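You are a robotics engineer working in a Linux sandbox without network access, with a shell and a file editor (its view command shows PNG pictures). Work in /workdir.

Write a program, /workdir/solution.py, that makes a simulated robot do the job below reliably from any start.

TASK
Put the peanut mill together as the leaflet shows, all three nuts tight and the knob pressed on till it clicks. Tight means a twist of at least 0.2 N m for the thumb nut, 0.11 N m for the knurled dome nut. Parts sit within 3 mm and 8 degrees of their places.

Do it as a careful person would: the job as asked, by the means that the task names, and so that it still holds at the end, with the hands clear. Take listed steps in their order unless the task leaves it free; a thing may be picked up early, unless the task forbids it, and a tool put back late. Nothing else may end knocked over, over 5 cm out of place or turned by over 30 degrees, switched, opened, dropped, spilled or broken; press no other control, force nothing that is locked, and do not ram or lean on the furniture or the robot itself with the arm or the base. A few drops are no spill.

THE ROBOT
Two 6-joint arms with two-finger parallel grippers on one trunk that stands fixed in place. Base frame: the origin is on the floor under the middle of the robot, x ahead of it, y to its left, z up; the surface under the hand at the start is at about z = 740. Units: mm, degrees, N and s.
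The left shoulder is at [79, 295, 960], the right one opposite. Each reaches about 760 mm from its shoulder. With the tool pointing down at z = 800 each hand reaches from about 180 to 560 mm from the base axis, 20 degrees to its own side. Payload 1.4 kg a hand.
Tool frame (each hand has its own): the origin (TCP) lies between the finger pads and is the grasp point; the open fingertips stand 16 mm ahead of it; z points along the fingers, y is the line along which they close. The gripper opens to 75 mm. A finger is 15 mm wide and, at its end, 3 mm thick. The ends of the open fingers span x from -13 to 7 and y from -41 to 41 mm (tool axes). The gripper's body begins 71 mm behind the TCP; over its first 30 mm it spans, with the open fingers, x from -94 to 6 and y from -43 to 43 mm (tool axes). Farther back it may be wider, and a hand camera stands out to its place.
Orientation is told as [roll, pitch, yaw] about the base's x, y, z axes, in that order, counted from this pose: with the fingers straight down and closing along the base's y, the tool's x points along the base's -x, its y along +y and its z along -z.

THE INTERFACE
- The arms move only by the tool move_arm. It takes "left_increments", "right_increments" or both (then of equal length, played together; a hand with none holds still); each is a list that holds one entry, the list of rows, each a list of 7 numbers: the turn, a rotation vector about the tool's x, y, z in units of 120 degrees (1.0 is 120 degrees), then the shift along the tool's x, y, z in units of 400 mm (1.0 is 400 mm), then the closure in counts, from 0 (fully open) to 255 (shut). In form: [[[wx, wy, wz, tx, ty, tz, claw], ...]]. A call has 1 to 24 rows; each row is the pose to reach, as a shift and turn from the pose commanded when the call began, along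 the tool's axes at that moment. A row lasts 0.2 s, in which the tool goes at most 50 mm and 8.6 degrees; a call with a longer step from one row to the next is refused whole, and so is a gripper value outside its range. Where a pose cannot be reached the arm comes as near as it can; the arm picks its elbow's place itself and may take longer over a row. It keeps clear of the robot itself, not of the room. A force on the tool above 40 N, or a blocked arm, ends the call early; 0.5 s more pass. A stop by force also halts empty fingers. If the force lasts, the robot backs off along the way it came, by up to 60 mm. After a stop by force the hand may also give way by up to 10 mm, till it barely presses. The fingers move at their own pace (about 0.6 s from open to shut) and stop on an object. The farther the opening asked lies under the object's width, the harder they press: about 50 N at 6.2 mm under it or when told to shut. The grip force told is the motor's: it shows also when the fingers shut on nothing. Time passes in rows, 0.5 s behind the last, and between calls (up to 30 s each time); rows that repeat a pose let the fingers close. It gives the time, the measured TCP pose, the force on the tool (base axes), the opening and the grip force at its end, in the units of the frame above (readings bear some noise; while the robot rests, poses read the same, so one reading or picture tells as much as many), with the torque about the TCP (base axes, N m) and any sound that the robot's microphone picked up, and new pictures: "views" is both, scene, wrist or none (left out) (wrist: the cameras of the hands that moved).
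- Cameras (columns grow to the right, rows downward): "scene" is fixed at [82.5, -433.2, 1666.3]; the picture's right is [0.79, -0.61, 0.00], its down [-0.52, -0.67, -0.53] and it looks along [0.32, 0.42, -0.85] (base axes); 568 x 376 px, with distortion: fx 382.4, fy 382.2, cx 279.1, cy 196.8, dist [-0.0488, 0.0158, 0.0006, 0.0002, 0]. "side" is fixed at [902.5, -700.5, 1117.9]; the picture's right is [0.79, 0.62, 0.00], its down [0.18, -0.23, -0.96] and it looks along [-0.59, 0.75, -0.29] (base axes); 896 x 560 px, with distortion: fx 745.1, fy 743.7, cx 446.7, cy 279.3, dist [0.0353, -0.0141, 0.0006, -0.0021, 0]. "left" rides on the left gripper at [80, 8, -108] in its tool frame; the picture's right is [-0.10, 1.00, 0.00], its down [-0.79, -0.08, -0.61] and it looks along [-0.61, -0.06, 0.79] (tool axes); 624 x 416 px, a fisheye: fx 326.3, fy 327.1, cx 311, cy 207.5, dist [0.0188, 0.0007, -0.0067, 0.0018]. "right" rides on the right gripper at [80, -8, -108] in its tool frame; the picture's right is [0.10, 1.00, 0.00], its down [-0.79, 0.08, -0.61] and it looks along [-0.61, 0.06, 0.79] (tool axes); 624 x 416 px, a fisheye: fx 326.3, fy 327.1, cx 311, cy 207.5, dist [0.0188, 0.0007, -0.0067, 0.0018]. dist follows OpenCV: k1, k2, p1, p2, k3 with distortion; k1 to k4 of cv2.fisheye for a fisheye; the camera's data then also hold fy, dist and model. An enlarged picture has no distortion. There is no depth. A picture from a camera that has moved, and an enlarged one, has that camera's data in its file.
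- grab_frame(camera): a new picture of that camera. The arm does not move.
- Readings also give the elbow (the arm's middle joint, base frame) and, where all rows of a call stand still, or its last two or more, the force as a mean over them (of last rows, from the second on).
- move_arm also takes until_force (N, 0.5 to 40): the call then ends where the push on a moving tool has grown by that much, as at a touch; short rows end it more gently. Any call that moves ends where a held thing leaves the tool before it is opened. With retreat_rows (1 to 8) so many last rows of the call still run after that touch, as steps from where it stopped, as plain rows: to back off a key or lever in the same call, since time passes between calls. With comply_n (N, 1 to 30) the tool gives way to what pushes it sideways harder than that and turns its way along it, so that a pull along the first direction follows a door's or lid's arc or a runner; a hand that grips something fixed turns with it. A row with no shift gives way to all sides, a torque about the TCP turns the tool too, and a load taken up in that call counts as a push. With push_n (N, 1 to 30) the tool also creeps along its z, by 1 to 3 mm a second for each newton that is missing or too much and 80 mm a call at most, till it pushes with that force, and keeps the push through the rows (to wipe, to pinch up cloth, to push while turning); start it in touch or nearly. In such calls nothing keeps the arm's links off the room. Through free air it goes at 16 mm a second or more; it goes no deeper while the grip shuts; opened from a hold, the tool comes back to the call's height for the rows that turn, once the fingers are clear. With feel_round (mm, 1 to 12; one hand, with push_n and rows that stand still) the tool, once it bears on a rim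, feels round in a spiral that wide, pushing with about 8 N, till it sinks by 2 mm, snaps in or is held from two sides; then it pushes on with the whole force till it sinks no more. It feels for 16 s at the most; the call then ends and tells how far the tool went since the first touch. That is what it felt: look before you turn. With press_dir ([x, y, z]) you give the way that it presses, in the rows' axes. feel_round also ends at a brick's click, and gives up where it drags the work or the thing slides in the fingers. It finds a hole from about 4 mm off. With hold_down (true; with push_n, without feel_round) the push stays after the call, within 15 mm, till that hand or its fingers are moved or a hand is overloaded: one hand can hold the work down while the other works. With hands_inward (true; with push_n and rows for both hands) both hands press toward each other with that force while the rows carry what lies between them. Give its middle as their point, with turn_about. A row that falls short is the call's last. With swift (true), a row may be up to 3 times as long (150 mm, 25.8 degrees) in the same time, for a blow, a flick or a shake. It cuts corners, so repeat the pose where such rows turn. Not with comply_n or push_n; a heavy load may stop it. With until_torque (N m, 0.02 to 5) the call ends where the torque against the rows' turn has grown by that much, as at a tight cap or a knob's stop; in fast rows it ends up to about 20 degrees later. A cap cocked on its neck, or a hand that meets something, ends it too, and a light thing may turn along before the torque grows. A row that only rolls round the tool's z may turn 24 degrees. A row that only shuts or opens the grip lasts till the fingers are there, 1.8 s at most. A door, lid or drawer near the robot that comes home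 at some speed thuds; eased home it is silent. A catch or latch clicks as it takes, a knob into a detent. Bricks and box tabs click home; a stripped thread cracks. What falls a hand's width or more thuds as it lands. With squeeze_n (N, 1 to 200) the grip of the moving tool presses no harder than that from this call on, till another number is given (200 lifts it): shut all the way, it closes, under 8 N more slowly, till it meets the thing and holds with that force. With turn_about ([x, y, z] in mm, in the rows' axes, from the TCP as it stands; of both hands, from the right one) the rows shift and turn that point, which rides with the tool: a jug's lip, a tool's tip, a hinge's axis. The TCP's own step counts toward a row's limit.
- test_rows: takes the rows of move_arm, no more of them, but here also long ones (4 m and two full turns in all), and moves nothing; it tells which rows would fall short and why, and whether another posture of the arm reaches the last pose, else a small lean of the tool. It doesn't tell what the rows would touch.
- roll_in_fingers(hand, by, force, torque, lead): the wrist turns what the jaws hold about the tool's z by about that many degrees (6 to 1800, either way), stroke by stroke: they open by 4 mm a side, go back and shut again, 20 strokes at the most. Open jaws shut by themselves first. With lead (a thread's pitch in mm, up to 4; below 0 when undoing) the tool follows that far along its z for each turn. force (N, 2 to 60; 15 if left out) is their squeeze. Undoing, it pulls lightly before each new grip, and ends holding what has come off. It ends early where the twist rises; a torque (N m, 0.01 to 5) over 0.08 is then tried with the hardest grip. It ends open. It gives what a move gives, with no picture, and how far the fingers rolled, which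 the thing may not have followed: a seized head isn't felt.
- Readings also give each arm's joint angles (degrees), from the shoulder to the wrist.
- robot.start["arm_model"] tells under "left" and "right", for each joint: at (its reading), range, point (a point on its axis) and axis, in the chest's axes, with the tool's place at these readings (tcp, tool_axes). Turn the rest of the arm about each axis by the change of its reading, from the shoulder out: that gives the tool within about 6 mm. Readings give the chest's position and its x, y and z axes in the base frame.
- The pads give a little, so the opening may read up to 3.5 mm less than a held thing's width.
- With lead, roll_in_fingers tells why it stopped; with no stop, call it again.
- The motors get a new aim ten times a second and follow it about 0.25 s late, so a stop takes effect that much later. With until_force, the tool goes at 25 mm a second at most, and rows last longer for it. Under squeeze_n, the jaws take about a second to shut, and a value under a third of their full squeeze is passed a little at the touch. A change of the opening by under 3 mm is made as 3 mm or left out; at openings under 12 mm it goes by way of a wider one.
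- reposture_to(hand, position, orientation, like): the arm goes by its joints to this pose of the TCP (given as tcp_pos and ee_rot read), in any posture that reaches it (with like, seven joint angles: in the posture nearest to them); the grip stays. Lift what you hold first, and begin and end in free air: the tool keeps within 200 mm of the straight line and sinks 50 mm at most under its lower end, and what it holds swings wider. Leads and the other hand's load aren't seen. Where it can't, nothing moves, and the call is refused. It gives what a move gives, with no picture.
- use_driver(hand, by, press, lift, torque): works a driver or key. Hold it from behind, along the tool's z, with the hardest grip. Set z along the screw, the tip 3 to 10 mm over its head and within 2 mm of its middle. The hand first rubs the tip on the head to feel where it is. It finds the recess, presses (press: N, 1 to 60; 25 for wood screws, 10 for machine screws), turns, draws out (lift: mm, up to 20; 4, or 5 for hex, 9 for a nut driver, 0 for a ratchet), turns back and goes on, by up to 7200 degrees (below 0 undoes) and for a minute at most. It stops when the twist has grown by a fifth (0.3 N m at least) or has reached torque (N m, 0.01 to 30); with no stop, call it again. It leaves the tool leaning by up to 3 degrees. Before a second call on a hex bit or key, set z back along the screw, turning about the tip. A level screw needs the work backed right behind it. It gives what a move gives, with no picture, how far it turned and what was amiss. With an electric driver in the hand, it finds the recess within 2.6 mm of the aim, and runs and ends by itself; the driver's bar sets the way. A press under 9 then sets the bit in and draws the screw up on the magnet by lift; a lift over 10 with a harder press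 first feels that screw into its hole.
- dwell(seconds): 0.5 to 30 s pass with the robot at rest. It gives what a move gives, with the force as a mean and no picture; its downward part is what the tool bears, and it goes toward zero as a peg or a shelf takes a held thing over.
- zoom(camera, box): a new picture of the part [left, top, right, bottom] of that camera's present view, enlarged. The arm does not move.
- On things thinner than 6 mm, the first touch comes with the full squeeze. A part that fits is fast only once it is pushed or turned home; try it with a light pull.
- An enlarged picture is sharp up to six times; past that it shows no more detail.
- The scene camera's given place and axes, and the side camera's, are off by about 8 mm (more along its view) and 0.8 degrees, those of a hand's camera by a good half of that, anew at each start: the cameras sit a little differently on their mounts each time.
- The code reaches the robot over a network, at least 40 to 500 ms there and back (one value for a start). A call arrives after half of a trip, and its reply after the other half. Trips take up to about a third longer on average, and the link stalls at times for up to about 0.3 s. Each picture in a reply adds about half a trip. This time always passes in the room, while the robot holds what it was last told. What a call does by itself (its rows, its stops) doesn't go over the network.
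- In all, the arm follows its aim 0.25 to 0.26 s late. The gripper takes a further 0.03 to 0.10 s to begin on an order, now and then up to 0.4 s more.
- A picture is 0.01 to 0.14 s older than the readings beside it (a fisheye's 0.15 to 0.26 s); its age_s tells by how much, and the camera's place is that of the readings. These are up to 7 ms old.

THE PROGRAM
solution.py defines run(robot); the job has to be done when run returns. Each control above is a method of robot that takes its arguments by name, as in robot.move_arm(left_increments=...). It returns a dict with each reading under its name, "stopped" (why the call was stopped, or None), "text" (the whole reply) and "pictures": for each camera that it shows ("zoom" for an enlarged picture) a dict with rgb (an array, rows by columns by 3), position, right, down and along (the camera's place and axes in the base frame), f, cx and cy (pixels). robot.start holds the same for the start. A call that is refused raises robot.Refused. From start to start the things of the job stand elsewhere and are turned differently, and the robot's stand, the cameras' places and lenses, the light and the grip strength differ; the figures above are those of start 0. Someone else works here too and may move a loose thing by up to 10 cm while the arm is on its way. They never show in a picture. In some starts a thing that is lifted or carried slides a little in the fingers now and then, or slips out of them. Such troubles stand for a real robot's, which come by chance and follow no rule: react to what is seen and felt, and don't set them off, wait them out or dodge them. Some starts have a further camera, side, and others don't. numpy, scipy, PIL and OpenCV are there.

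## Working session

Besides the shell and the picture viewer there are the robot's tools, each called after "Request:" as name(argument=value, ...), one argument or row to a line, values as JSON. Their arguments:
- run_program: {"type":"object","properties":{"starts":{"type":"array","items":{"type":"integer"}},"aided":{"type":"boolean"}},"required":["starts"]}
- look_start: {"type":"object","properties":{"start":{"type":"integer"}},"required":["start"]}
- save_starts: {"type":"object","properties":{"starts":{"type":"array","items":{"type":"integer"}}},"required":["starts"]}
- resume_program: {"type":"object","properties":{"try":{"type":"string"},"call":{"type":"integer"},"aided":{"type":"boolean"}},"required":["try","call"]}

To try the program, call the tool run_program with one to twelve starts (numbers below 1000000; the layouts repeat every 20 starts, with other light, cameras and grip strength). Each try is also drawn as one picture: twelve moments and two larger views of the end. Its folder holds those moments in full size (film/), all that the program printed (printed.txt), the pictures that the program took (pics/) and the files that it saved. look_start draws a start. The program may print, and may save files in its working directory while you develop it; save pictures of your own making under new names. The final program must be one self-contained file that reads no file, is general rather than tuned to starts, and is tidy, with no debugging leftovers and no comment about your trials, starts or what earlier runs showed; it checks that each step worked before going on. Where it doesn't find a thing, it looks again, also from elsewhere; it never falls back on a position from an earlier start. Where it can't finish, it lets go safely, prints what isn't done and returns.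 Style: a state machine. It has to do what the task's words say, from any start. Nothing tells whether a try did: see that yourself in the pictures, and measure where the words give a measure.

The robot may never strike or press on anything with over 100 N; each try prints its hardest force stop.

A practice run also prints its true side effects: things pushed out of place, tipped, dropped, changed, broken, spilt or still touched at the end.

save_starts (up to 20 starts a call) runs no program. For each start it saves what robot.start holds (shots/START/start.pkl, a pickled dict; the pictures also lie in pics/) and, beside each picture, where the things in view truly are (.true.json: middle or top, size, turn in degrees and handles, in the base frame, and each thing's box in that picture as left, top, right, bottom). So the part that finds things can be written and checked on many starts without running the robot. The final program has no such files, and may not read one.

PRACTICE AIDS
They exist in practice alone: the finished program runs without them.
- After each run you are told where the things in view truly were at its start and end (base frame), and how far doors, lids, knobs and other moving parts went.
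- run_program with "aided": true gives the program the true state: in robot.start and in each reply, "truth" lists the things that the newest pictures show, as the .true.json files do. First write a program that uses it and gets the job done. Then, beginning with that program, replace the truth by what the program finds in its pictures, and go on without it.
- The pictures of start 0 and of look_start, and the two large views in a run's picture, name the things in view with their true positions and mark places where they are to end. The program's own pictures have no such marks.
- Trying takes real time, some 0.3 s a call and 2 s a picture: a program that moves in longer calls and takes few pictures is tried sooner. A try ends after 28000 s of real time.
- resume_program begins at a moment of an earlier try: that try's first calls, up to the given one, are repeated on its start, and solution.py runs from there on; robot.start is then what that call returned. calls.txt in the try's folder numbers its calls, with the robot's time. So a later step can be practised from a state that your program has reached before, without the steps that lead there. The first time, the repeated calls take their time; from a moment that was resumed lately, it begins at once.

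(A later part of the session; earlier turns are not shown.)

```bash
cd /workdir/dev && cat src/a_geom.py src/b_shapes.py src/c_hand.py src/c_parts.py
```

```text
from functools import cached_property, lru_cache
from itertools import product

import cv2
import numpy as np
from scipy import ndimage
from scipy.optimize import least_squares
from scipy.spatial import ConvexHull
from scipy.spatial.distance import cdist
from scipy.spatial.transform import Rotation

# ----------------------------------------------------------------------------
# Geometry. Poses are 4 x 4 matrices in mm; angles are in radians.
# ----------------------------------------------------------------------------

DEG = np.pi / 180
UP = np.array([0.0, 0.0, 1.0])
norm = np.linalg.norm


def unit(v):
    v = np.asarray(v, float)
    return v / (norm(v, axis=-1, keepdims=True) + 1e-12)


def rot(vector):
    return cv2.Rodrigues(np.asarray(vector, float))[0]


def rotvec(R):
    sine = np.array([R[2, 1] - R[1, 2], R[0, 2] - R[2, 0], R[1, 0] - R[0, 1]]) / 2
    angle = np.arctan2(norm(sine), (np.trace(R) - 1) / 2)
    return sine / np.sinc(angle / np.pi) if angle < 3 else Rotation.from_matrix(R).as_rotvec()


def rx(a):
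    c, s = np.cos(a), np.sin(a)
    return np.array([[1, 0, 0], [0, c, -s], [0, s, c]])


def ry(a):
    c, s = np.cos(a), np.sin(a)
    return np.array([[c, 0, s], [0, 1, 0], [-s, 0, c]])


def rz(a):
    c, s = np.cos(a), np.sin(a)
    return np.array([[c, -s, 0], [s, c, 0], [0, 0, 1]])


def pose(R=np.eye(3), p=(0, 0, 0)):
    T = np.eye(4)
    T[:3, :3], T[:3, 3] = R, p
    return T


def inv(T):
    return pose(T[:3, :3].T, -T[:3, :3].T @ T[:3, 3])


def apply(T, points):
    return np.asarray(points, float) @ T[:3, :3].T + T[:3, 3]


def shifted(T, shift):
    return pose(T[:3, :3], T[:3, 3] + shift)


def about(point, R):
    """The motion that turns by R about a point."""
    return pose(R, point - R @ point)


def angle_between(a, b):
    return float(np.arccos(np.clip(unit(a) @ unit(b), -1, 1)))


def turn_onto(a, b):
    """The smallest turn that takes direction a to direction b."""
    axis = np.cross(a, b)
    if norm(axis) < 1e-9:
        axis = np.cross(a, [0.6, 0.8, 0.0])
    return rot(unit(axis) * angle_between(a, b))


def wrap(angle, period=2 * np.pi):
    return (angle + period / 2) % period - period / 2


def heading(v):
    return float(np.arctan2(v[1], v[0]))


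def gap(A, B):
    """Distance and angle between two poses."""
    cos = (np.trace(A[:3, :3].T @ B[:3, :3]) - 1) / 2
    return norm(A[:3, 3] - B[:3, 3]), float(np.arccos(np.clip(cos, -1, 1)))


def blend(A, B, t):
    turn = rotvec(A[:3, :3].T @ B[:3, :3])
    return pose(A[:3, :3] @ rot(turn * t), A[:3, 3] + (B[:3, 3] - A[:3, 3]) * t)
# ----------------------------------------------------------------------------
# Shapes: signed distances for clearance checks, outlines for the cameras.
# ----------------------------------------------------------------------------


def circle_edge(centre, radius, pitch):
    a = np.linspace(0, 2 * np.pi, max(12, int(2 * np.pi * radius / pitch)), endpoint=False)
    return centre + radius * np.c_[np.cos(a), np.sin(a), 0 * a], np.c_[-np.sin(a), np.cos(a), 0 * a]


def line_edge(a, b, pitch):
    a, b = np.asarray(a, float), np.asarray(b, float)
    n = max(1, int(norm(b - a) / pitch))
    return a + np.outer((np.arange(n) + 0.5) / n, b - a), np.tile(unit(b - a), (n, 1))


def join_edges(edges):
    return np.vstack([e[0] for e in edges]), np.vstack([e[1] for e in edges])


def extruded(flat, z, z0, z1):
    tall = np.abs(z - (z0 + z1) / 2) - (z1 - z0) / 2
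    return np.minimum(np.maximum(flat, tall), 0) + np.hypot(np.maximum(flat, 0), np.maximum(tall, 0))


class Lathe:
    """A turned body. Profile points are (radius, z); a third entry marks one that shows no edge."""

    CELL, PAD = 0.125, 6.0

    def __init__(self, profile, x=0.0):
        self.x = x
        self.rz = np.array([p[:2] for p in profile], float)
        self.sharp = [p for p in profile if len(p) == 2 and p[0] > 0]
        self.low = np.array([-self.PAD, self.rz[:, 1].min() - self.PAD])
        self.high = self.rz.max(0) + self.PAD
        mask = np.zeros(((self.high - self.low) / self.CELL + 2).astype(int)[::-1], np.uint8)
        through = np.where(self.rz[:, :1] == 0, self.rz - [self.PAD, 0], self.rz)
        cv2.fillPoly(mask, [np.round((through - self.low) / self.CELL).astype(np.int32)], 1)
        outside, inside = ndimage.distance_transform_edt(1 - mask), ndimage.distance_transform_edt(mask)
        self.table = (outside - np.maximum(inside - 1, 0)) * self.CELL

    def distance(self, P):
        r, z = np.hypot(P[..., 0] - self.x, P[..., 1]), P[..., 2]
        rc, zc = np.minimum(r, self.high[0]), np.clip(z, self.low[1], self.high[1])
        near = self.table[((zc - self.low[1]) / self.CELL + 0.5).astype(int),
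                          ((rc - self.low[0]) / self.CELL + 0.5).astype(int)]
        return near + np.hypot(r - rc, z - zc)

    def creases(self, pitch):
        return [circle_edge([self.x, 0, z], r, pitch) for r, z in self.sharp]

    def silhouettes(self, eye, pitch):
        away, bearing = np.hypot(eye[0] - self.x, eye[1]), np.arctan2(eye[1], eye[0] - self.x)
        edges = []
        for (r0, z0), (r1, z1) in zip(self.rz, self.rz[1:]):
            if z1 - z0 < 0.6 * pitch:
                continue
            cos = (r0 + (r1 - r0) * (eye[2] - z0) / (z1 - z0)) / (away + 1e-9)
            for side in (-1, 1) if abs(cos) < 0.95 else ():
                c, s = rz(bearing + side * np.arccos(cos))[:2, 0]
                edges.append(line_edge([self.x + r0 * c, r0 * s, z0], [self.x + r1 * c, r1 * s, z1], pitch))
        return edges


class Slab:
    """A plate from x0 to x1 with rounded corners."""

    def __init__(self, x0, x1, width, corner, z0, z1, y=0.0):
        self.centre, self.corner, self.z = np.array([(x0 + x1) / 2, y]), corner, (z0, z1)
        self.half = np.array([(x1 - x0) / 2, width / 2]) - corner

    def flat_distance(self, P):
        a = np.abs(P[..., 0] - self.centre[0]) - self.half[0]
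        b = np.abs(P[..., 1] - self.centre[1]) - self.half[1]
        return np.minimum(np.maximum(a, b), 0) + np.hypot(np.maximum(a, 0), np.maximum(b, 0)) - self.corner

    def distance(self, P):
        return extruded(self.flat_distance(P), P[..., 2], *self.z)

    def creases(self, pitch):
        signs = np.array([[1, 1], [-1, 1], [-1, -1], [1, -1], [1, 1]])
        edges = []
        for z, k in product(self.z, range(4)):
            here, there = (np.append(self.centre + s * self.half, z) for s in signs[k:k + 2])
            out = rz((k + 1) * np.pi / 2)[:, 0] * self.corner
            if norm(there - here) > pitch:
                edges.append(line_edge(here + out, there + out, 1.5 * pitch))
            if self.corner > pitch:
                points, tangents = circle_edge(here, self.corner, pitch)
                keep = np.all((points - here)[:, :2] * signs[k] > 0, axis=1)
                edges.append((points[keep], tangents[keep]))
        return edges

    def silhouettes(self, eye, pitch):
        return []


class Bore:
    """An upright hole, round or with six flats, that is cut out of a shape."""

    def __init__(self, x, radius, z0, z1, hexagon=False):
        self.x, self.radius, self.z, self.hexagon = x, radius, (z0, z1), hexagon

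    def distance(self, P):
        return extruded(np.hypot(P[..., 0] - self.x, P[..., 1]) - self.radius, P[..., 2], self.z[0], self.z[1] + 9)

    def creases(self, pitch):
        if not self.hexagon:
            return [circle_edge([self.x, 0, z], self.radius, pitch) for z in self.z]
        corners = [rz((k + 0.5) * np.pi / 3)[:, 0] * self.radius + [self.x, 0, self.z[1]] for k in range(7)]
        return [line_edge(a, b, pitch) for a, b in zip(corners, corners[1:])]


class Coil:
    """A round bead that winds about the z axis."""

    def __init__(self, radius, bead, lead, z0, z1):
        self.radius, self.bead, self.lead, self.z = radius, bead, lead, (z0, z1)
        z = np.linspace(z0, z1, 170)
        a = (z - (z0 + z1) / 2) / lead * 2 * np.pi
        self.spine = np.c_[radius * np.cos(a), radius * np.sin(a), z]
        self.tangents = unit(np.gradient(self.spine, axis=0))

    def distance(self, P):
        phase = sum(self.z) / 2 + np.arctan2(P[..., 1], P[..., 0]) * self.lead / (2 * np.pi)
        nearest = np.clip(P[..., 2] - wrap(P[..., 2] - phase, self.lead), *self.z)
        return np.hypot(np.hypot(P[..., 0], P[..., 1]) - self.radius, P[..., 2] - nearest) - self.bead

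    def creases(self, pitch):
        return []

    def silhouettes(self, eye, pitch):
        out = unit(np.cross(self.tangents, eye - self.spine)) * self.bead
        return [(self.spine + side * out, self.tangents) for side in (-1, 1)]


class Hull:
    """A convex body."""

    def __init__(self, corners):
        self.corners = np.array(corners, float)
        self.planes = np.unique(ConvexHull(self.corners).equations.round(5), axis=0)

    def distance(self, P):
        return (P @ self.planes[:, :3].T + self.planes[:, 3]).max(-1)

    def creases(self, pitch):
        return [(self.corners, self.corners)]


class Shape:
    """Several bodies less some bores. The origin lies under the middle; z is up as assembled."""

    def __init__(self, bodies, bores=(), pitch=1.2, clear=False):
        self.bodies, self.bores, self.pitch, self.clear = bodies, bores, pitch, clear
        points, tangents = join_edges([e for b in [*bodies, *bores] for e in b.creases(pitch)])
        exposed = np.abs(self.distance(points)) < 0.3
        self.creases = points[exposed], tangents[exposed]
        self.low, self.high = points.min(0), points.max(0)
        self.middle = (self.low + self.high) / 2
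        self.radius = norm(points - self.middle, axis=1).max()

    def distance(self, P):
        d = np.minimum.reduce([b.distance(P) for b in self.bodies])
        for bore in self.bores:
            d = np.maximum(d, -bore.distance(P))
        return d

    @cached_property
    def balls(self):
        """Balls (x, y, z, radius) that follow the surface."""
        step = 2 * self.pitch
        axes = [np.linspace(a, b, int((b - a) / step) + 2) for a, b in zip(self.low - [3, 3, 0], self.high + [3, 3, 0])]
        points = np.stack(np.meshgrid(*axes), -1).reshape(-1, 3)
        depth = -self.distance(points)
        return np.c_[points, depth][np.abs(depth - 0.3 * step) < 0.6 * step]

    def hides(self, points, eye, margin=-0.15):
        """Which of the points this shape hides from the eye (all in its own frame)."""
        hidden = np.zeros(len(points), bool)
        if self.clear:
            return hidden
        rays = unit(eye - points) + 1e-9
        ends = np.stack([(self.low - 2 - points) / rays, (self.high + 2 - points) / rays])
        t, leave = np.maximum(ends.min(0).max(1), 0.4), ends.max(0).min(1)
        live = np.flatnonzero(t < leave)
        stride = 0.4
        while len(live):
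            d = self.distance(points[live] + rays[live] * t[live, None])
            hidden[live] = d < margin
            t[live] += np.maximum(d, stride)
            stride = min(stride * 1.35, 3.0)
            live = live[~hidden[live] & (t[live] < leave[live])]
        return hidden

    def outline(self, eye):
        """Points and tangents of the edges that an eye sees."""
        points, tangents = join_edges([self.creases] + [e for b in self.bodies for e in b.silhouettes(eye, self.pitch)])
        seen = ~self.hides(points, eye)
        return points[seen], tangents[seen]
# ----------------------------------------------------------------------------
# The gripper, in tool axes.
# ----------------------------------------------------------------------------

# Sections through a finger: z, back edge x, and the inner and outer face's distance from the pad.
FINGER = [(16, -3.5, 0, 2.7), (2, -17, 0, 5.2), (-12, -31, 0.9, 7.6), (-32, -51, 2.2, 16), (-50, -98, 3, 25), (-66, -98, 3, 34)]
# Edges of a finger that its camera sees: two points (x, distance from the pad, z) and the number of samples.
FINGER_EDGES = [((6.6, 0.6, 15.7), (6.6, 1.9, 15.7), 10), ((6.87, 3.05, 14.12), (7.06, 7.59, -11.83), 20),
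                ((7.06, 7.59, -11.83), (7.12, 20.31, -42.29), 30), ((-5.66, 0.05, 13.69), (-16.35, 0.06, 1.99), 8),
                ((-16.35, 0.06, 1.99), (-41.89, 1.81, -25.95), 25)]


def finger_edges(opening):
    edges = []
    for side, (a, b, count) in product((-1, 1), FINGER_EDGES[:5 if opening > 40 else 3]):
        a, b = (np.array([x, side * (opening / 2 + w), z]) for x, w, z in (a, b))
        edges.append(line_edge(a, b, norm(b - a) / (count + 0.5)))
    return join_edges(edges)


@lru_cache(None)
def gripper_shape(opening):
    def section(side, z, back, inner, outer):
        return [(x, side * (opening / 2 + w), z) for x in (back, 7) for w in (inner, outer)]

    hulls = [Hull(section(side, *FINGER[a]) + section(side, *FINGER[b]))
             for side in (-1, 1) for a, b in ((0, 2), (2, 3), (3, 5))]
    hulls.append(Hull(list(product((-101, 8), (-50, 50), (-88, -60)))))
    hulls.append(Hull(list(product((-73, -15), (-29, 29), (-230, -88)))))
    return Shape(hulls)


@lru_cache(None)
def gripper_balls(opening):
    """Balls (x, y, z, radius) that cover the gripper and its camera."""
    sections = np.array(FINGER[::-1], float)
    balls = []
    for z, side in product([16, 13, 10, 6, 2, *range(-3, -66, -6)], (-1, 1)):
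        back, inner, outer = (np.interp(z, sections[:, 0], sections[:, k]) for k in (1, 2, 3))
        for x, w in product(np.linspace(back, 7, int((7 - back) / 5) + 2), np.linspace(inner, outer, int(outer / 7) + 2)):
            if x in (back, 7) or w in (inner, outer):
                balls.append((x, side * (opening / 2 + w), z, 0.03 * (16 - z)))
    balls += [(x, y, -78, 12) for x, y in product(np.linspace(-92, -1, 9), np.linspace(-42, 42, 9))]
    balls += [(-44, 0, z, 35) for z in (-105, -130, -155)]
    balls += [(x, 0, -119, 13) for x in range(0, 80, 10)] + [(87, y, -117, 21) for y in (-8, 8)]
    return np.array(balls, float)
# ----------------------------------------------------------------------------
# The parts.
# ----------------------------------------------------------------------------

SOFT = None
POST_X = 75.0
POSTS = (-POST_X, POST_X)
POST = [(0, 14), (11, 14, SOFT), (8.2, 19, SOFT), (8.2, 68), (3.8, 68, SOFT), (3.8, 115, SOFT), (3, 116), (0, 116)]
SHAPES = {
    "stand": Shape([Slab(-100, 100, 110, 14.2, 1, 13.7)] + [Lathe(POST, x) for x in POSTS], [Bore(0, 26.6, 10, 13.7)], 2.0),
    "cup": Shape([Lathe([(0, 0), (26, 0.4), (26, 53.6), (24.1, 53.6), (24, 2, SOFT), (0, 2)])], pitch=2.0, clear=True),
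    "deck": Shape([Slab(-89.8, 89.8, 55.6, 12, 0.4, 10.4), Slab(-89.8, 89.8, 55.6, 12, 10.4, 19.8)]
                  + [Lathe([(0, 19), (11.9, 19, SOFT), (11.9, 24), (0, 24)], x) for x in POSTS],
                  [Bore(0, 21, 10, 19.8), Bore(0, 4.5, 0, 10)] + [Bore(x, 4.5, 0, 24) for x in POSTS], 2.0),
    "ring": Shape([Lathe([(14, 0), (20, 0.5), (20, 18.8), (19.1, 20), (14.5, 20), (14, 19, SOFT)])]),
    "shaft": Shape([Lathe([(0, 10), (12.2, 10.5), (5.9, 30, SOFT), (3.95, 30, SOFT), (3.95, 109), (2.95, 109, SOFT), (2.95, 121), (0, 121)])]),
    "auger": Shape([Lathe([(4.4, 0), (7, 0), (7, 30), (4.4, 30)]), Coil(7.6, 2.6, 6.5, 4, 26)], pitch=0.8),
    "seal": Shape([Lathe([(20.8, 0.5), (27.15, 0.5), (27.15, 3.5), (20.8, 3.5)])], pitch=1.6),
    "hopper": Shape([Lathe([(21, 0), (27, 0), (27, 10, SOFT), (30.1, 26.8, SOFT), (30.1, 50.6), (27.7, 50.6), (28, 26, SOFT)]),
                     Slab(22, 89.2, 25.9, 6.3, 0, 5.1), Slab(-89.2, -22, 25.9, 6.3, 0, 5.1)], [Bore(x, 4.5, 0, 5.1) for x in POSTS], 2.0),
    "nut": Shape([Lathe([(4, 0), (9, 0), (9, 4.8, SOFT), (13.55, 4.8), (13.55, 13.8), (12.6, 15), (4.75, 15)])], pitch=1.0),
    "lid": Shape([Lathe([(4.5, 0), (27, 0), (27, 6.5, SOFT), (30, 6.5), (30, 9.8), (11, 9.8), (11, 24), (4.4, 24)])], pitch=1.6),
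    "spacer": Shape([Lathe([(4.4, 0.4), (10.05, 0.4), (10.05, 4.6), (4.4, 4.6)])], pitch=0.8),
    "crank": Shape([Lathe([(0, 0), (10.9, 0), (10.9, 12.1), (0, 12.1)]), Slab(6, 77, 12, 0.5, 0, 5),
                    Lathe([(0, 4), (4, 4, SOFT), (4, 22.6), (0, 22.6)], 68.3)], [Bore(0, 3.9, 0, 12.1, True)], 1.0),
    "dome": Shape([Lathe([(0, 12), (3.5, 12, SOFT), (3.5, 0), (12.2, 0), (12.2, 11.2), (10.1, 15.2), (5.5, 17.2, SOFT), (0, 18)])], pitch=1.0),
    "knob": Shape([Lathe([(0, 18), (4, 18, SOFT), (4, 0), (10, 0), (13.65, 26, SOFT), (11.1, 34.6), (6, 36.4, SOFT), (0, 37)])], pitch=1.0),
    "board": Shape([Slab(-110, 110, 280, 12, 0, 9)], pitch=4.0),
}
```

```bash
cd /workdir/dev && cat src/d_vision.py src/e_arm.py
```

```text
# ----------------------------------------------------------------------------
# Pictures, and fitting outlines to them.
# ----------------------------------------------------------------------------


class Frame:
    """A pose that a fit may change, by about `turn` and `shift` (base axes) against its parent."""

    def __init__(self, T, turn=0.0, shift=0.0, parent=None, pivot=None):
        self.T, self.parent = T.copy(), parent
        self.pivot = T[:3, 3].copy() if pivot is None else np.array(pivot, float)
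        self.sigma = np.maximum(np.r_[np.broadcast_to(turn, 3), np.broadcast_to(shift, 3)], 1e-6)
        self.moved = np.zeros(6)

    def chain(self):
        return [self] + (self.parent.chain() if self.parent else [])


def lens_pixels(lens, rays):
    """Pixels of rays that are given in the camera's axes."""
    x, y, z = rays[..., 0], rays[..., 1], rays[..., 2]
    if lens.get("model") == "fisheye":
        r = np.hypot(x, y) + 1e-9
        t = np.arctan2(r, z)
        gain = t * np.polyval([*lens["dist"][::-1], 1], t * t) / r
    else:
        gain = 1 / np.maximum(z, 1e-3)
    return np.stack([lens["f"] * x * gain + lens["cx"], lens.get("fy", lens["f"]) * y * gain + lens["cy"]], -1)


class View:
    """A picture whose camera sits at `mount` on a frame."""

    def __init__(self, picture, frame, mount=np.eye(4)):
        self.picture, self.frame, self.mount = picture, frame, mount
        self.f, self.rgb = picture["f"], picture["rgb"]
        self.size = np.array(self.rgb.shape[1::-1])
        self.image = cv2.GaussianBlur(np.log(self.rgb.astype(np.float32) + 24), (0, 0), 0.8)
        self.levels = {0: self.image, 1: self.image}
        self.hands = []
        self.blind = np.zeros(self.rgb.shape[:2], np.uint8)

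    @property
    def T(self):
        return self.frame.T @ self.mount

    def pixels(self, rays):
        return lens_pixels(self.picture, rays)

    def project(self, points):
        return self.pixels(apply(inv(self.T), points))

    def shows(self, pixels):
        inside = np.all((pixels > 2) & (pixels < self.size - 3), axis=-1)
        at = np.clip(pixels, 0, self.size - 1).astype(int)
        return inside & (self.blind[at[..., 1], at[..., 0]] == 0)

    def sample(self, pixels, image=None):
        pixels = np.clip(pixels, -9, 9999).astype(np.float32)
        return cv2.remap(self.image if image is None else image, pixels, None, cv2.INTER_LINEAR,
                         borderMode=cv2.BORDER_REPLICATE)

    def blurred(self, pixels):
        """The image, smoothed for samples that lie so many pixels apart."""
        level = int(round(2 * np.log2(max(pixels, 1))))
        if level not in self.levels:
            self.levels[level] = cv2.GaussianBlur(self.image, (0, 0), 0.42 * 2 ** (level / 2))
        return self.levels[level]

    def outline(self, shape, T, others=()):
        """The edges of a shape that this picture shows, past other (shape, pose) pairs."""
        eye = self.T[:3, 3]
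        points, tangents = shape.outline(apply(inv(T), eye))
        world = apply(T, points)
        seen = self.shows(self.project(world))
        screens = [(other, place, -0.15) for other, place in others if place is not T]
        for other, place, margin in screens + [(hand, frame.T, 0.8) for hand, frame in self.hands]:
            if seen.any():
                back = inv(place)
                seen[seen] = ~other.hides(apply(back, world[seen]), apply(back, eye), margin)
        return points[seen], tangents[seen]


def edge_field(image, floor):
    """Per pixel, the doubled angle of the colour gradient as a vector that saturates at length 1."""
    gx = cv2.Sobel(image, cv2.CV_32F, 1, 0, scale=1 / 8)
    gy = cv2.Sobel(image, cv2.CV_32F, 0, 1, scale=1 / 8)
    ones = np.ones((1, 3), np.float32)
    xx, yy, xy = (cv2.transform(a, ones) for a in (gx * gx, gy * gy, gx * gy))
    power = xx + yy
    scale = 1 / (power + 0.5 * cv2.blur(power, (5, 5)) + floor ** 2)
    return cv2.merge([(xx - yy) * scale, 2 * xy * scale]) * 1.25


def doubled_normals(along):
    along = unit(along)
    return np.stack([along[..., 1] ** 2 - along[..., 0] ** 2, -2 * along[..., 0] * along[..., 1]], -1)


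class Patch:
    """The edges in a picture round a point, as a camera that looks straight at it would see them."""

    def __init__(self, view, centre, radius, grain):
        C = view.T
        self.view, self.eye, depth = view, C[:3, 3], norm(centre - C[:3, 3])
        self.axes = turn_onto(C[:3, 2], centre - self.eye) @ C[:3, :3]
        self.f, self.half = depth / grain, int(radius / grain) + 2
        u, v = np.meshgrid(*[np.arange(-self.half, self.half + 1)] * 2)
        pixels = view.pixels(np.stack([u, v, 0 * u + self.f], -1) @ (self.axes.T @ C[:3, :3]))
        self.field = edge_field(view.sample(pixels, view.blurred(view.f / self.f)), 0.016) * view.shows(pixels)[..., None]
        self.field = cv2.GaussianBlur(self.field, (0, 0), 0.6)

    def flat(self, points):
        P = (points - self.eye) @ self.axes
        return P[:, :2] / P[:, 2:] * self.f + self.half

    def scores(self, points, tangents, shifts):
        """How well edges (base frame) match at each of the shifts, summed over their points."""
        if len(points) < 5:
            return np.zeros(len(shifts))
        at = self.flat(points)
        low = np.floor(at.min(0))
        cells = np.round(at - low).astype(int)
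        template = np.zeros((*(cells.max(0)[::-1] + 1), 2), np.float32)
        if max(template.shape) > len(self.field):
            return np.zeros(len(shifts))
        np.add.at(template, (cells[:, 1], cells[:, 0]), doubled_normals(self.flat(points + 0.1 * tangents) - at))
        table = cv2.matchTemplate(self.field, template, cv2.TM_CCORR)
        middle = points.mean(0, keepdims=True)
        corners = low + self.flat(middle + shifts) - self.flat(middle)
        return ndimage.map_coordinates(table, corners.T[::-1], order=1)


def shift_grid(reach, step):
    """All shifts within a reach along x, y and z."""
    axes = [np.arange(-int(r / step), int(r / step) + 1) * step for r in np.broadcast_to(reach, 3)]
    return np.stack(np.meshgrid(*axes), -1).reshape(-1, 3)


def search(views, shape, poses, reach, grain, others=()):
    """Slides each pose of a shape to where the pictures match it best. Returns (score, pose), best first."""
    middles = np.array([apply(T, shape.middle) for T in poses])
    radius = shape.radius + 1.3 * np.max(reach) + norm(middles - middles.mean(0), axis=1).max()
    patches = [Patch(view, middles.mean(0), 1.15 * radius, grain) for view in views]
    shifts = shift_grid(reach, 0.8 * grain)
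    results = []
    for T in poses:
        outlines = [view.outline(shape, T, others) for view in views]
        scores = sum(patch.scores(apply(T, points), tangents @ T[:3, :3].T, shifts)
                     for patch, (points, tangents) in zip(patches, outlines))
        count = sum(len(points) for points, _ in outlines) + 10
        results.append((scores.max() / count, shifted(T, shifts[scores.argmax()])))
    return sorted(results, key=lambda result: -result[0])


class Match:
    """The colour steps that one picture shows across the edges of one shape, within `reach` mm."""

    def __init__(self, view, frame, points, tangents, reach, weight=1.0):
        self.view, self.frame, self.points, self.weight = view, frame, points, weight
        M = inv(view.T) @ frame.T
        X = apply(M, points)
        self.depth = float(norm(X, axis=1).mean())
        rays = unit(X)
        self.normals = unit(np.cross(rays, tangents @ M[:3, :3].T))
        along = np.cross(self.normals, rays)
        self.pixel = self.depth / view.f
        step = max(0.7 * self.pixel, reach / 20)
        n = max(int(reach / step), 5) + 2
        lines = rays[:, None] + self.normals[:, None] * (np.arange(-n, n + 1) * step / self.depth)[:, None]
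        spread = max(self.pixel, 0.3) / self.depth
        pixels = [view.pixels(lines + k * spread * along[:, None]) for k in (-1, 0, 1)]
        profile = sum(view.sample(p) for p in pixels) / 3
        slope = norm(profile[:, 2:] - profile[:, :-2], axis=2) * view.shows(pixels[1][:, 1:-1])
        left, mid, right = slope[:, :-2], slope[:, 1:-1], slope[:, 2:]
        peaks = np.where((mid > left) & (mid >= right) & (left > 0) & (right > 0), mid, 0)
        fine = 0.5 * (right - left) / np.maximum(2 * mid - left - right, 1e-6)
        order = np.argsort(-peaks, axis=1)[:, :5]
        peaks = np.take_along_axis(peaks, order, 1)
        self.found = (order - (n - 2) + np.clip(np.take_along_axis(fine, order, 1), -1, 1)) * step
        self.strength = peaks ** 3 / (peaks ** 3 + 0.035 ** 3 + (0.25 * peaks[:, :1]) ** 3)

    def residuals(self, sigma):
        """Per edge point: place, direction of the miss, miss in mm, and the trust in it."""
        C = self.view.T
        world = apply(self.frame.T, self.points)
        normals = self.normals @ C[:3, :3].T
        reach = norm(world - C[:3, 3], axis=1)
        miss = self.found - (np.sum((world - C[:3, 3]) * normals, 1) * self.depth / reach)[:, None]
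        like = self.strength * np.exp(-0.5 * (miss / max(sigma, 0.7 * self.pixel)) ** 2)
        total = like.sum(1)
        mean = (like ** 2 * miss).sum(1) / ((like ** 2).sum(1) + 1e-12)
        return world, normals * (self.depth / reach)[:, None], mean, total / (total + 0.15)

    def score(self, sigma=0.3):
        return float(self.residuals(sigma)[3].mean())


def information(matches, pivot):
    """How firmly the matches fix a turn about the pivot and a shift."""
    total = np.zeros((6, 6))
    for m in matches:
        world, normals, _, trust = m.residuals(0.3)
        J = np.c_[np.cross(world - pivot, normals), normals]
        total += J.T @ (J * trust[:, None]) / (0.35 + m.pixel ** 2)
    return total


def adjust(matches, sigmas):
    """Moves all frames that the matches hang on till the edges agree, ever more strictly."""
    frames = list({id(f): f for m in matches for f in m.frame.chain() + m.view.frame.chain()}.values())
    column = {id(f): slice(6 * i, 6 * i + 6) for i, f in enumerate(frames)}
    scale = np.concatenate([f.sigma for f in frames])
    for sigma in sigmas:
        H, g = np.eye(len(scale)), -np.concatenate([f.moved for f in frames]) / scale
        for m in matches:
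            world, normals, miss, trust = m.residuals(sigma)
            J = np.zeros((len(world), len(scale)))
            for sign, chain in ((1, m.frame.chain()), (-1, m.view.frame.chain())):
                for f in chain:
                    J[:, column[id(f)]] += sign * np.c_[np.cross(world - f.pivot, normals), normals]
            J *= scale
            w = m.weight * trust / (0.5 ** 2 + m.pixel ** 2 + sigma ** 2)
            H += J.T @ (J * w[:, None])
            g += J.T @ (w * miss)
        step = np.linalg.solve(H, g) * scale
        motion = {id(f): shifted(about(f.pivot, rot(step[column[id(f)]][:3])), step[column[id(f)]][3:]) for f in frames}
        for f in frames:
            f.moved += step[column[id(f)]]
            for link in f.chain():
                f.T, f.pivot = motion[id(link)] @ f.T, apply(motion[id(link)], f.pivot)
# ----------------------------------------------------------------------------
# The arms: kinematics, the errors of their readings, and plain motions.
# ----------------------------------------------------------------------------

DOWN = np.diag([-1.0, 1.0, -1.0])
UPPER, FORE, FORE_BEND, WRIST = 264.0, np.hypot(245, 60), np.arctan2(60, 245), 74.0
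HAND = np.array([44.0, 0.0, 166.3])
JOINTS_LOW = np.array([-100, -45, 24, -84, -82, -114]) * DEG
JOINTS_HIGH = np.array([100, 110, 160, 84, 82, 114]) * DEG
# What is known beforehand of an arm's errors: lean (2) and shift (3) of its foot, joint offsets (6), sag (3).
ERROR_MEAN = np.r_[np.array([0.2, -0.7]) * DEG, 0, 0, 1, np.array([0, 0.4, 0, 0, 0, 0, 0.3, 0.3, 0.8]) * DEG]
ERROR_SIGMA = np.r_[np.array([0.15, 0.25]) * DEG, 12, 4, 5, np.array([0.7, 0.6, 0.7, 3, 3, 3, 0.3, 0.5, 0.5]) * DEG]
FULL_OPENING = 75.0


class Trouble(Exception):
    """Something did not go as planned."""


def tool_axes(yaw, tilt):
    """The tool, leaning forward by `tilt` about the line along which the fingers close."""
    return rz(yaw) @ ry(-tilt) @ DOWN


def camera_pose(picture):
    R = Rotation.from_matrix(np.array([picture["right"], picture["down"], picture["along"]]).T)
    return pose(R.as_matrix(), picture["position"])


def eased(count):
    """Fractions of a way that start and end gently, at most 1 / count apart."""
    steps = np.r_[0.3, 0.7, np.ones(max(int(np.ceil(count - 1.8)), 0)), 0.6, 0.2] if count > 1 else np.ones(1)
    return np.cumsum(steps) / steps.sum()


class Arm:
    """One arm. `read` and `command` are poses as the motors count them; all others are true poses."""

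    def __init__(self, robot, name):
        self.robot, self.name, self.side = robot, name, 1 if name == "left" else -1
        self.shoulder = np.array([60.0, 300.0 * self.side, 960.0])
        self.prior = ERROR_MEAN * np.r_[self.side, np.ones(len(ERROR_MEAN) - 1)]
        self.errors = self.prior.copy()
        self.note(robot.start)
        self.command, self.claw, self.trim = self.read.copy(), 0.0, np.zeros(6)
        self.lens = robot.start["pictures"][name]
        self.told_mount = inv(self.read) @ camera_pose(self.lens)
        self.mount = self.told_mount.copy()
        self.held, self.grip = None, None

    def note(self, reply):
        turn = Rotation.from_euler("xyz", reply[self.name + "_ee_rot"], degrees=True)
        self.read = pose(turn.as_matrix() @ DOWN, reply[self.name + "_tcp_pos"])
        self.opening = reply[self.name + "_opening"]
        self.force = np.array(reply[self.name + "_contact_force"])
        self.reply = reply

    def links(self, q):
        """The elbow's place, and the poses of the wrist and the tool."""
        A = rz(q[0])
        elbow = self.shoulder + 20 * A[:, 0] + A @ ry(q[1])[:, 2] * UPPER
        wrist = pose(A @ ry(q[1] + q[2] + q[3]), elbow + A @ ry(q[1] + q[2] - FORE_BEND)[:, 2] * FORE)
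        R = wrist[:3, :3] @ rx(q[4]) @ rz(q[5])
        return elbow, wrist, pose(R, apply(wrist, WRIST * UP) + R @ HAND)

    def solve(self, T):
        """Joint angles for a pose; beyond reach, the elbow comes out straight."""
        w = T[:3, 3] - T[:3, :3] @ HAND - self.shoulder
        M = rz(-heading(w)) @ T[:3, :3]
        pitch = np.arctan2(M[0, 2], M[2, 2]) % (2 * np.pi)
        r, z = norm(w[:2]) - 20 - WRIST * np.sin(pitch), w[2] - WRIST * np.cos(pitch)
        bend = np.arccos(np.clip((r * r + z * z - UPPER ** 2 - FORE ** 2) / (2 * UPPER * FORE), -1, 1))
        lean = np.arctan2(r, z) - np.arctan2(FORE * np.sin(bend), UPPER + FORE * np.cos(bend))
        return np.array([heading(w), lean, bend + FORE_BEND, pitch - lean - bend - FORE_BEND,
                         -np.arcsin(np.clip(M[1, 2], -1, 1)), np.arctan2(M[1, 0], M[1, 1])])

    def foot(self, errors):
        return shifted(about(self.shoulder, rx(errors[0]) @ ry(errors[1])), errors[2:5])

    def joint_errors(self, q, errors):
        upper, fore, hand = np.sin([q[1], q[1] + q[2] - FORE_BEND, q[1] + q[2] + q[3]])
        return errors[5:11] + np.r_[0, errors[11:] * [upper + 0.6 * fore, fore, hand], 0, 0]

    def pose_at(self, q, errors=None):
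        errors = self.errors if errors is None else errors
        return self.foot(errors) @ self.links(q + self.joint_errors(q, errors))[2]

    def joints_for(self, T):
        q = self.solve(inv(self.foot(self.errors)) @ T)
        return q - self.joint_errors(q - self.joint_errors(q, self.errors), self.errors)

    def slack(self, T):
        """How far the joints stay from their limits at a pose; below zero it is out of reach."""
        q = self.joints_for(T)
        return min((q - JOINTS_LOW).min(), (JOINTS_HIGH - q).min())

    @property
    def q(self):
        return self.solve(self.read)

    @property
    def T(self):
        return self.pose_at(self.q)

    def aim(self, q):
        T = self.links(q)[2]
        return pose(rot(self.trim[:3]) @ T[:3, :3], T[:3, 3] + self.trim[3:])

    def play(self, aims, claws=None, **options):
        """Sends a row for each aim. Returns why the arm stopped early, or None."""
        claws = [self.claw] * len(aims) if claws is None else claws
        for first in range(0, len(aims), 24):
            steps = [inv(self.command) @ T for T in aims[first:first + 24]]
            rows = [np.r_[rotvec(D[:3, :3]) / (120 * DEG), D[:3, 3] / 400, claw].tolist()
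                    for D, claw in zip(steps, claws[first:])]
            self.note(self.robot.move_arm(**{self.name + "_increments": [rows]}, **options))
            self.command, self.claw = aims[first + len(rows) - 1], rows[-1][-1]
            stop = self.reply["stopped"] or ("out of reach" if "out of reach" in self.reply["text"] else None)
            if stop:
                self.command, self.trim = self.read.copy(), np.zeros(6)
                return stop
        return None

    def line(self, goal, step=20.0, **options):
        """Goes straight to a pose, by at most `step` mm a row."""
        end = self.aim(self.joints_for(goal))
        distance, angle = gap(self.command, end)
        return self.play([blend(self.command, end, t) for t in eased(max(distance / step, angle / (6 * DEG)))], **options)

    def sweep(self, route, step=40.0):
        """Goes by its joints through the postures of a route."""
        self.trim = np.zeros(6)
        aims, here = [], self.solve(self.command)
        for there in route:
            probes = [self.aim(q) for q in np.linspace(here, there, 13)]
            distance, angle = np.max([gap(A, B) for A, B in zip(probes, probes[1:])], axis=0)
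            aims += [self.aim(here + (there - here) * t) for t in eased(12 * max(distance / step, angle / (8 * DEG)))]
            here = there
        return self.play(aims)

    def miss(self, goal):
        """The turn and shift that are still missing to a pose."""
        T = self.T
        return np.r_[rotvec(goal[:3, :3] @ T[:3, :3].T), goal[:3, 3] - T[:3, 3]]

    def make_up(self, miss, height=True):
        """Aims beyond the goal by what friction and weight hold the tool back."""
        limit = np.r_[[1.5 * DEG] * 3, 7, 7, 16]
        self.trim = np.clip(self.trim + miss * [0.5, 0.5, 0.5, 0.8, 0.8, 0.9 * height], -limit, limit)

    def settle(self, goal, across=0.6, height=1.2, angle=0.6 * DEG, step=20.0, tries=6):
        """Goes straight to a pose and corrects till the readings show the tool there."""
        for _ in range(tries):
            if self.line(goal, step):
                raise Trouble(f"the {self.name} arm was stopped")
            miss = self.miss(goal)
            if norm(miss[3:5]) < across and abs(miss[5]) < height and norm(miss[:3]) < angle:
                return True
            self.make_up(miss, abs(miss[5]) > 0.5 * height)
        return False

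    def jaws(self, opening, squeeze=200):
        self.claw = 255 * (1 - min(opening, FULL_OPENING) / FULL_OPENING)
        self.play([self.command] * 2, squeeze_n=squeeze)
```

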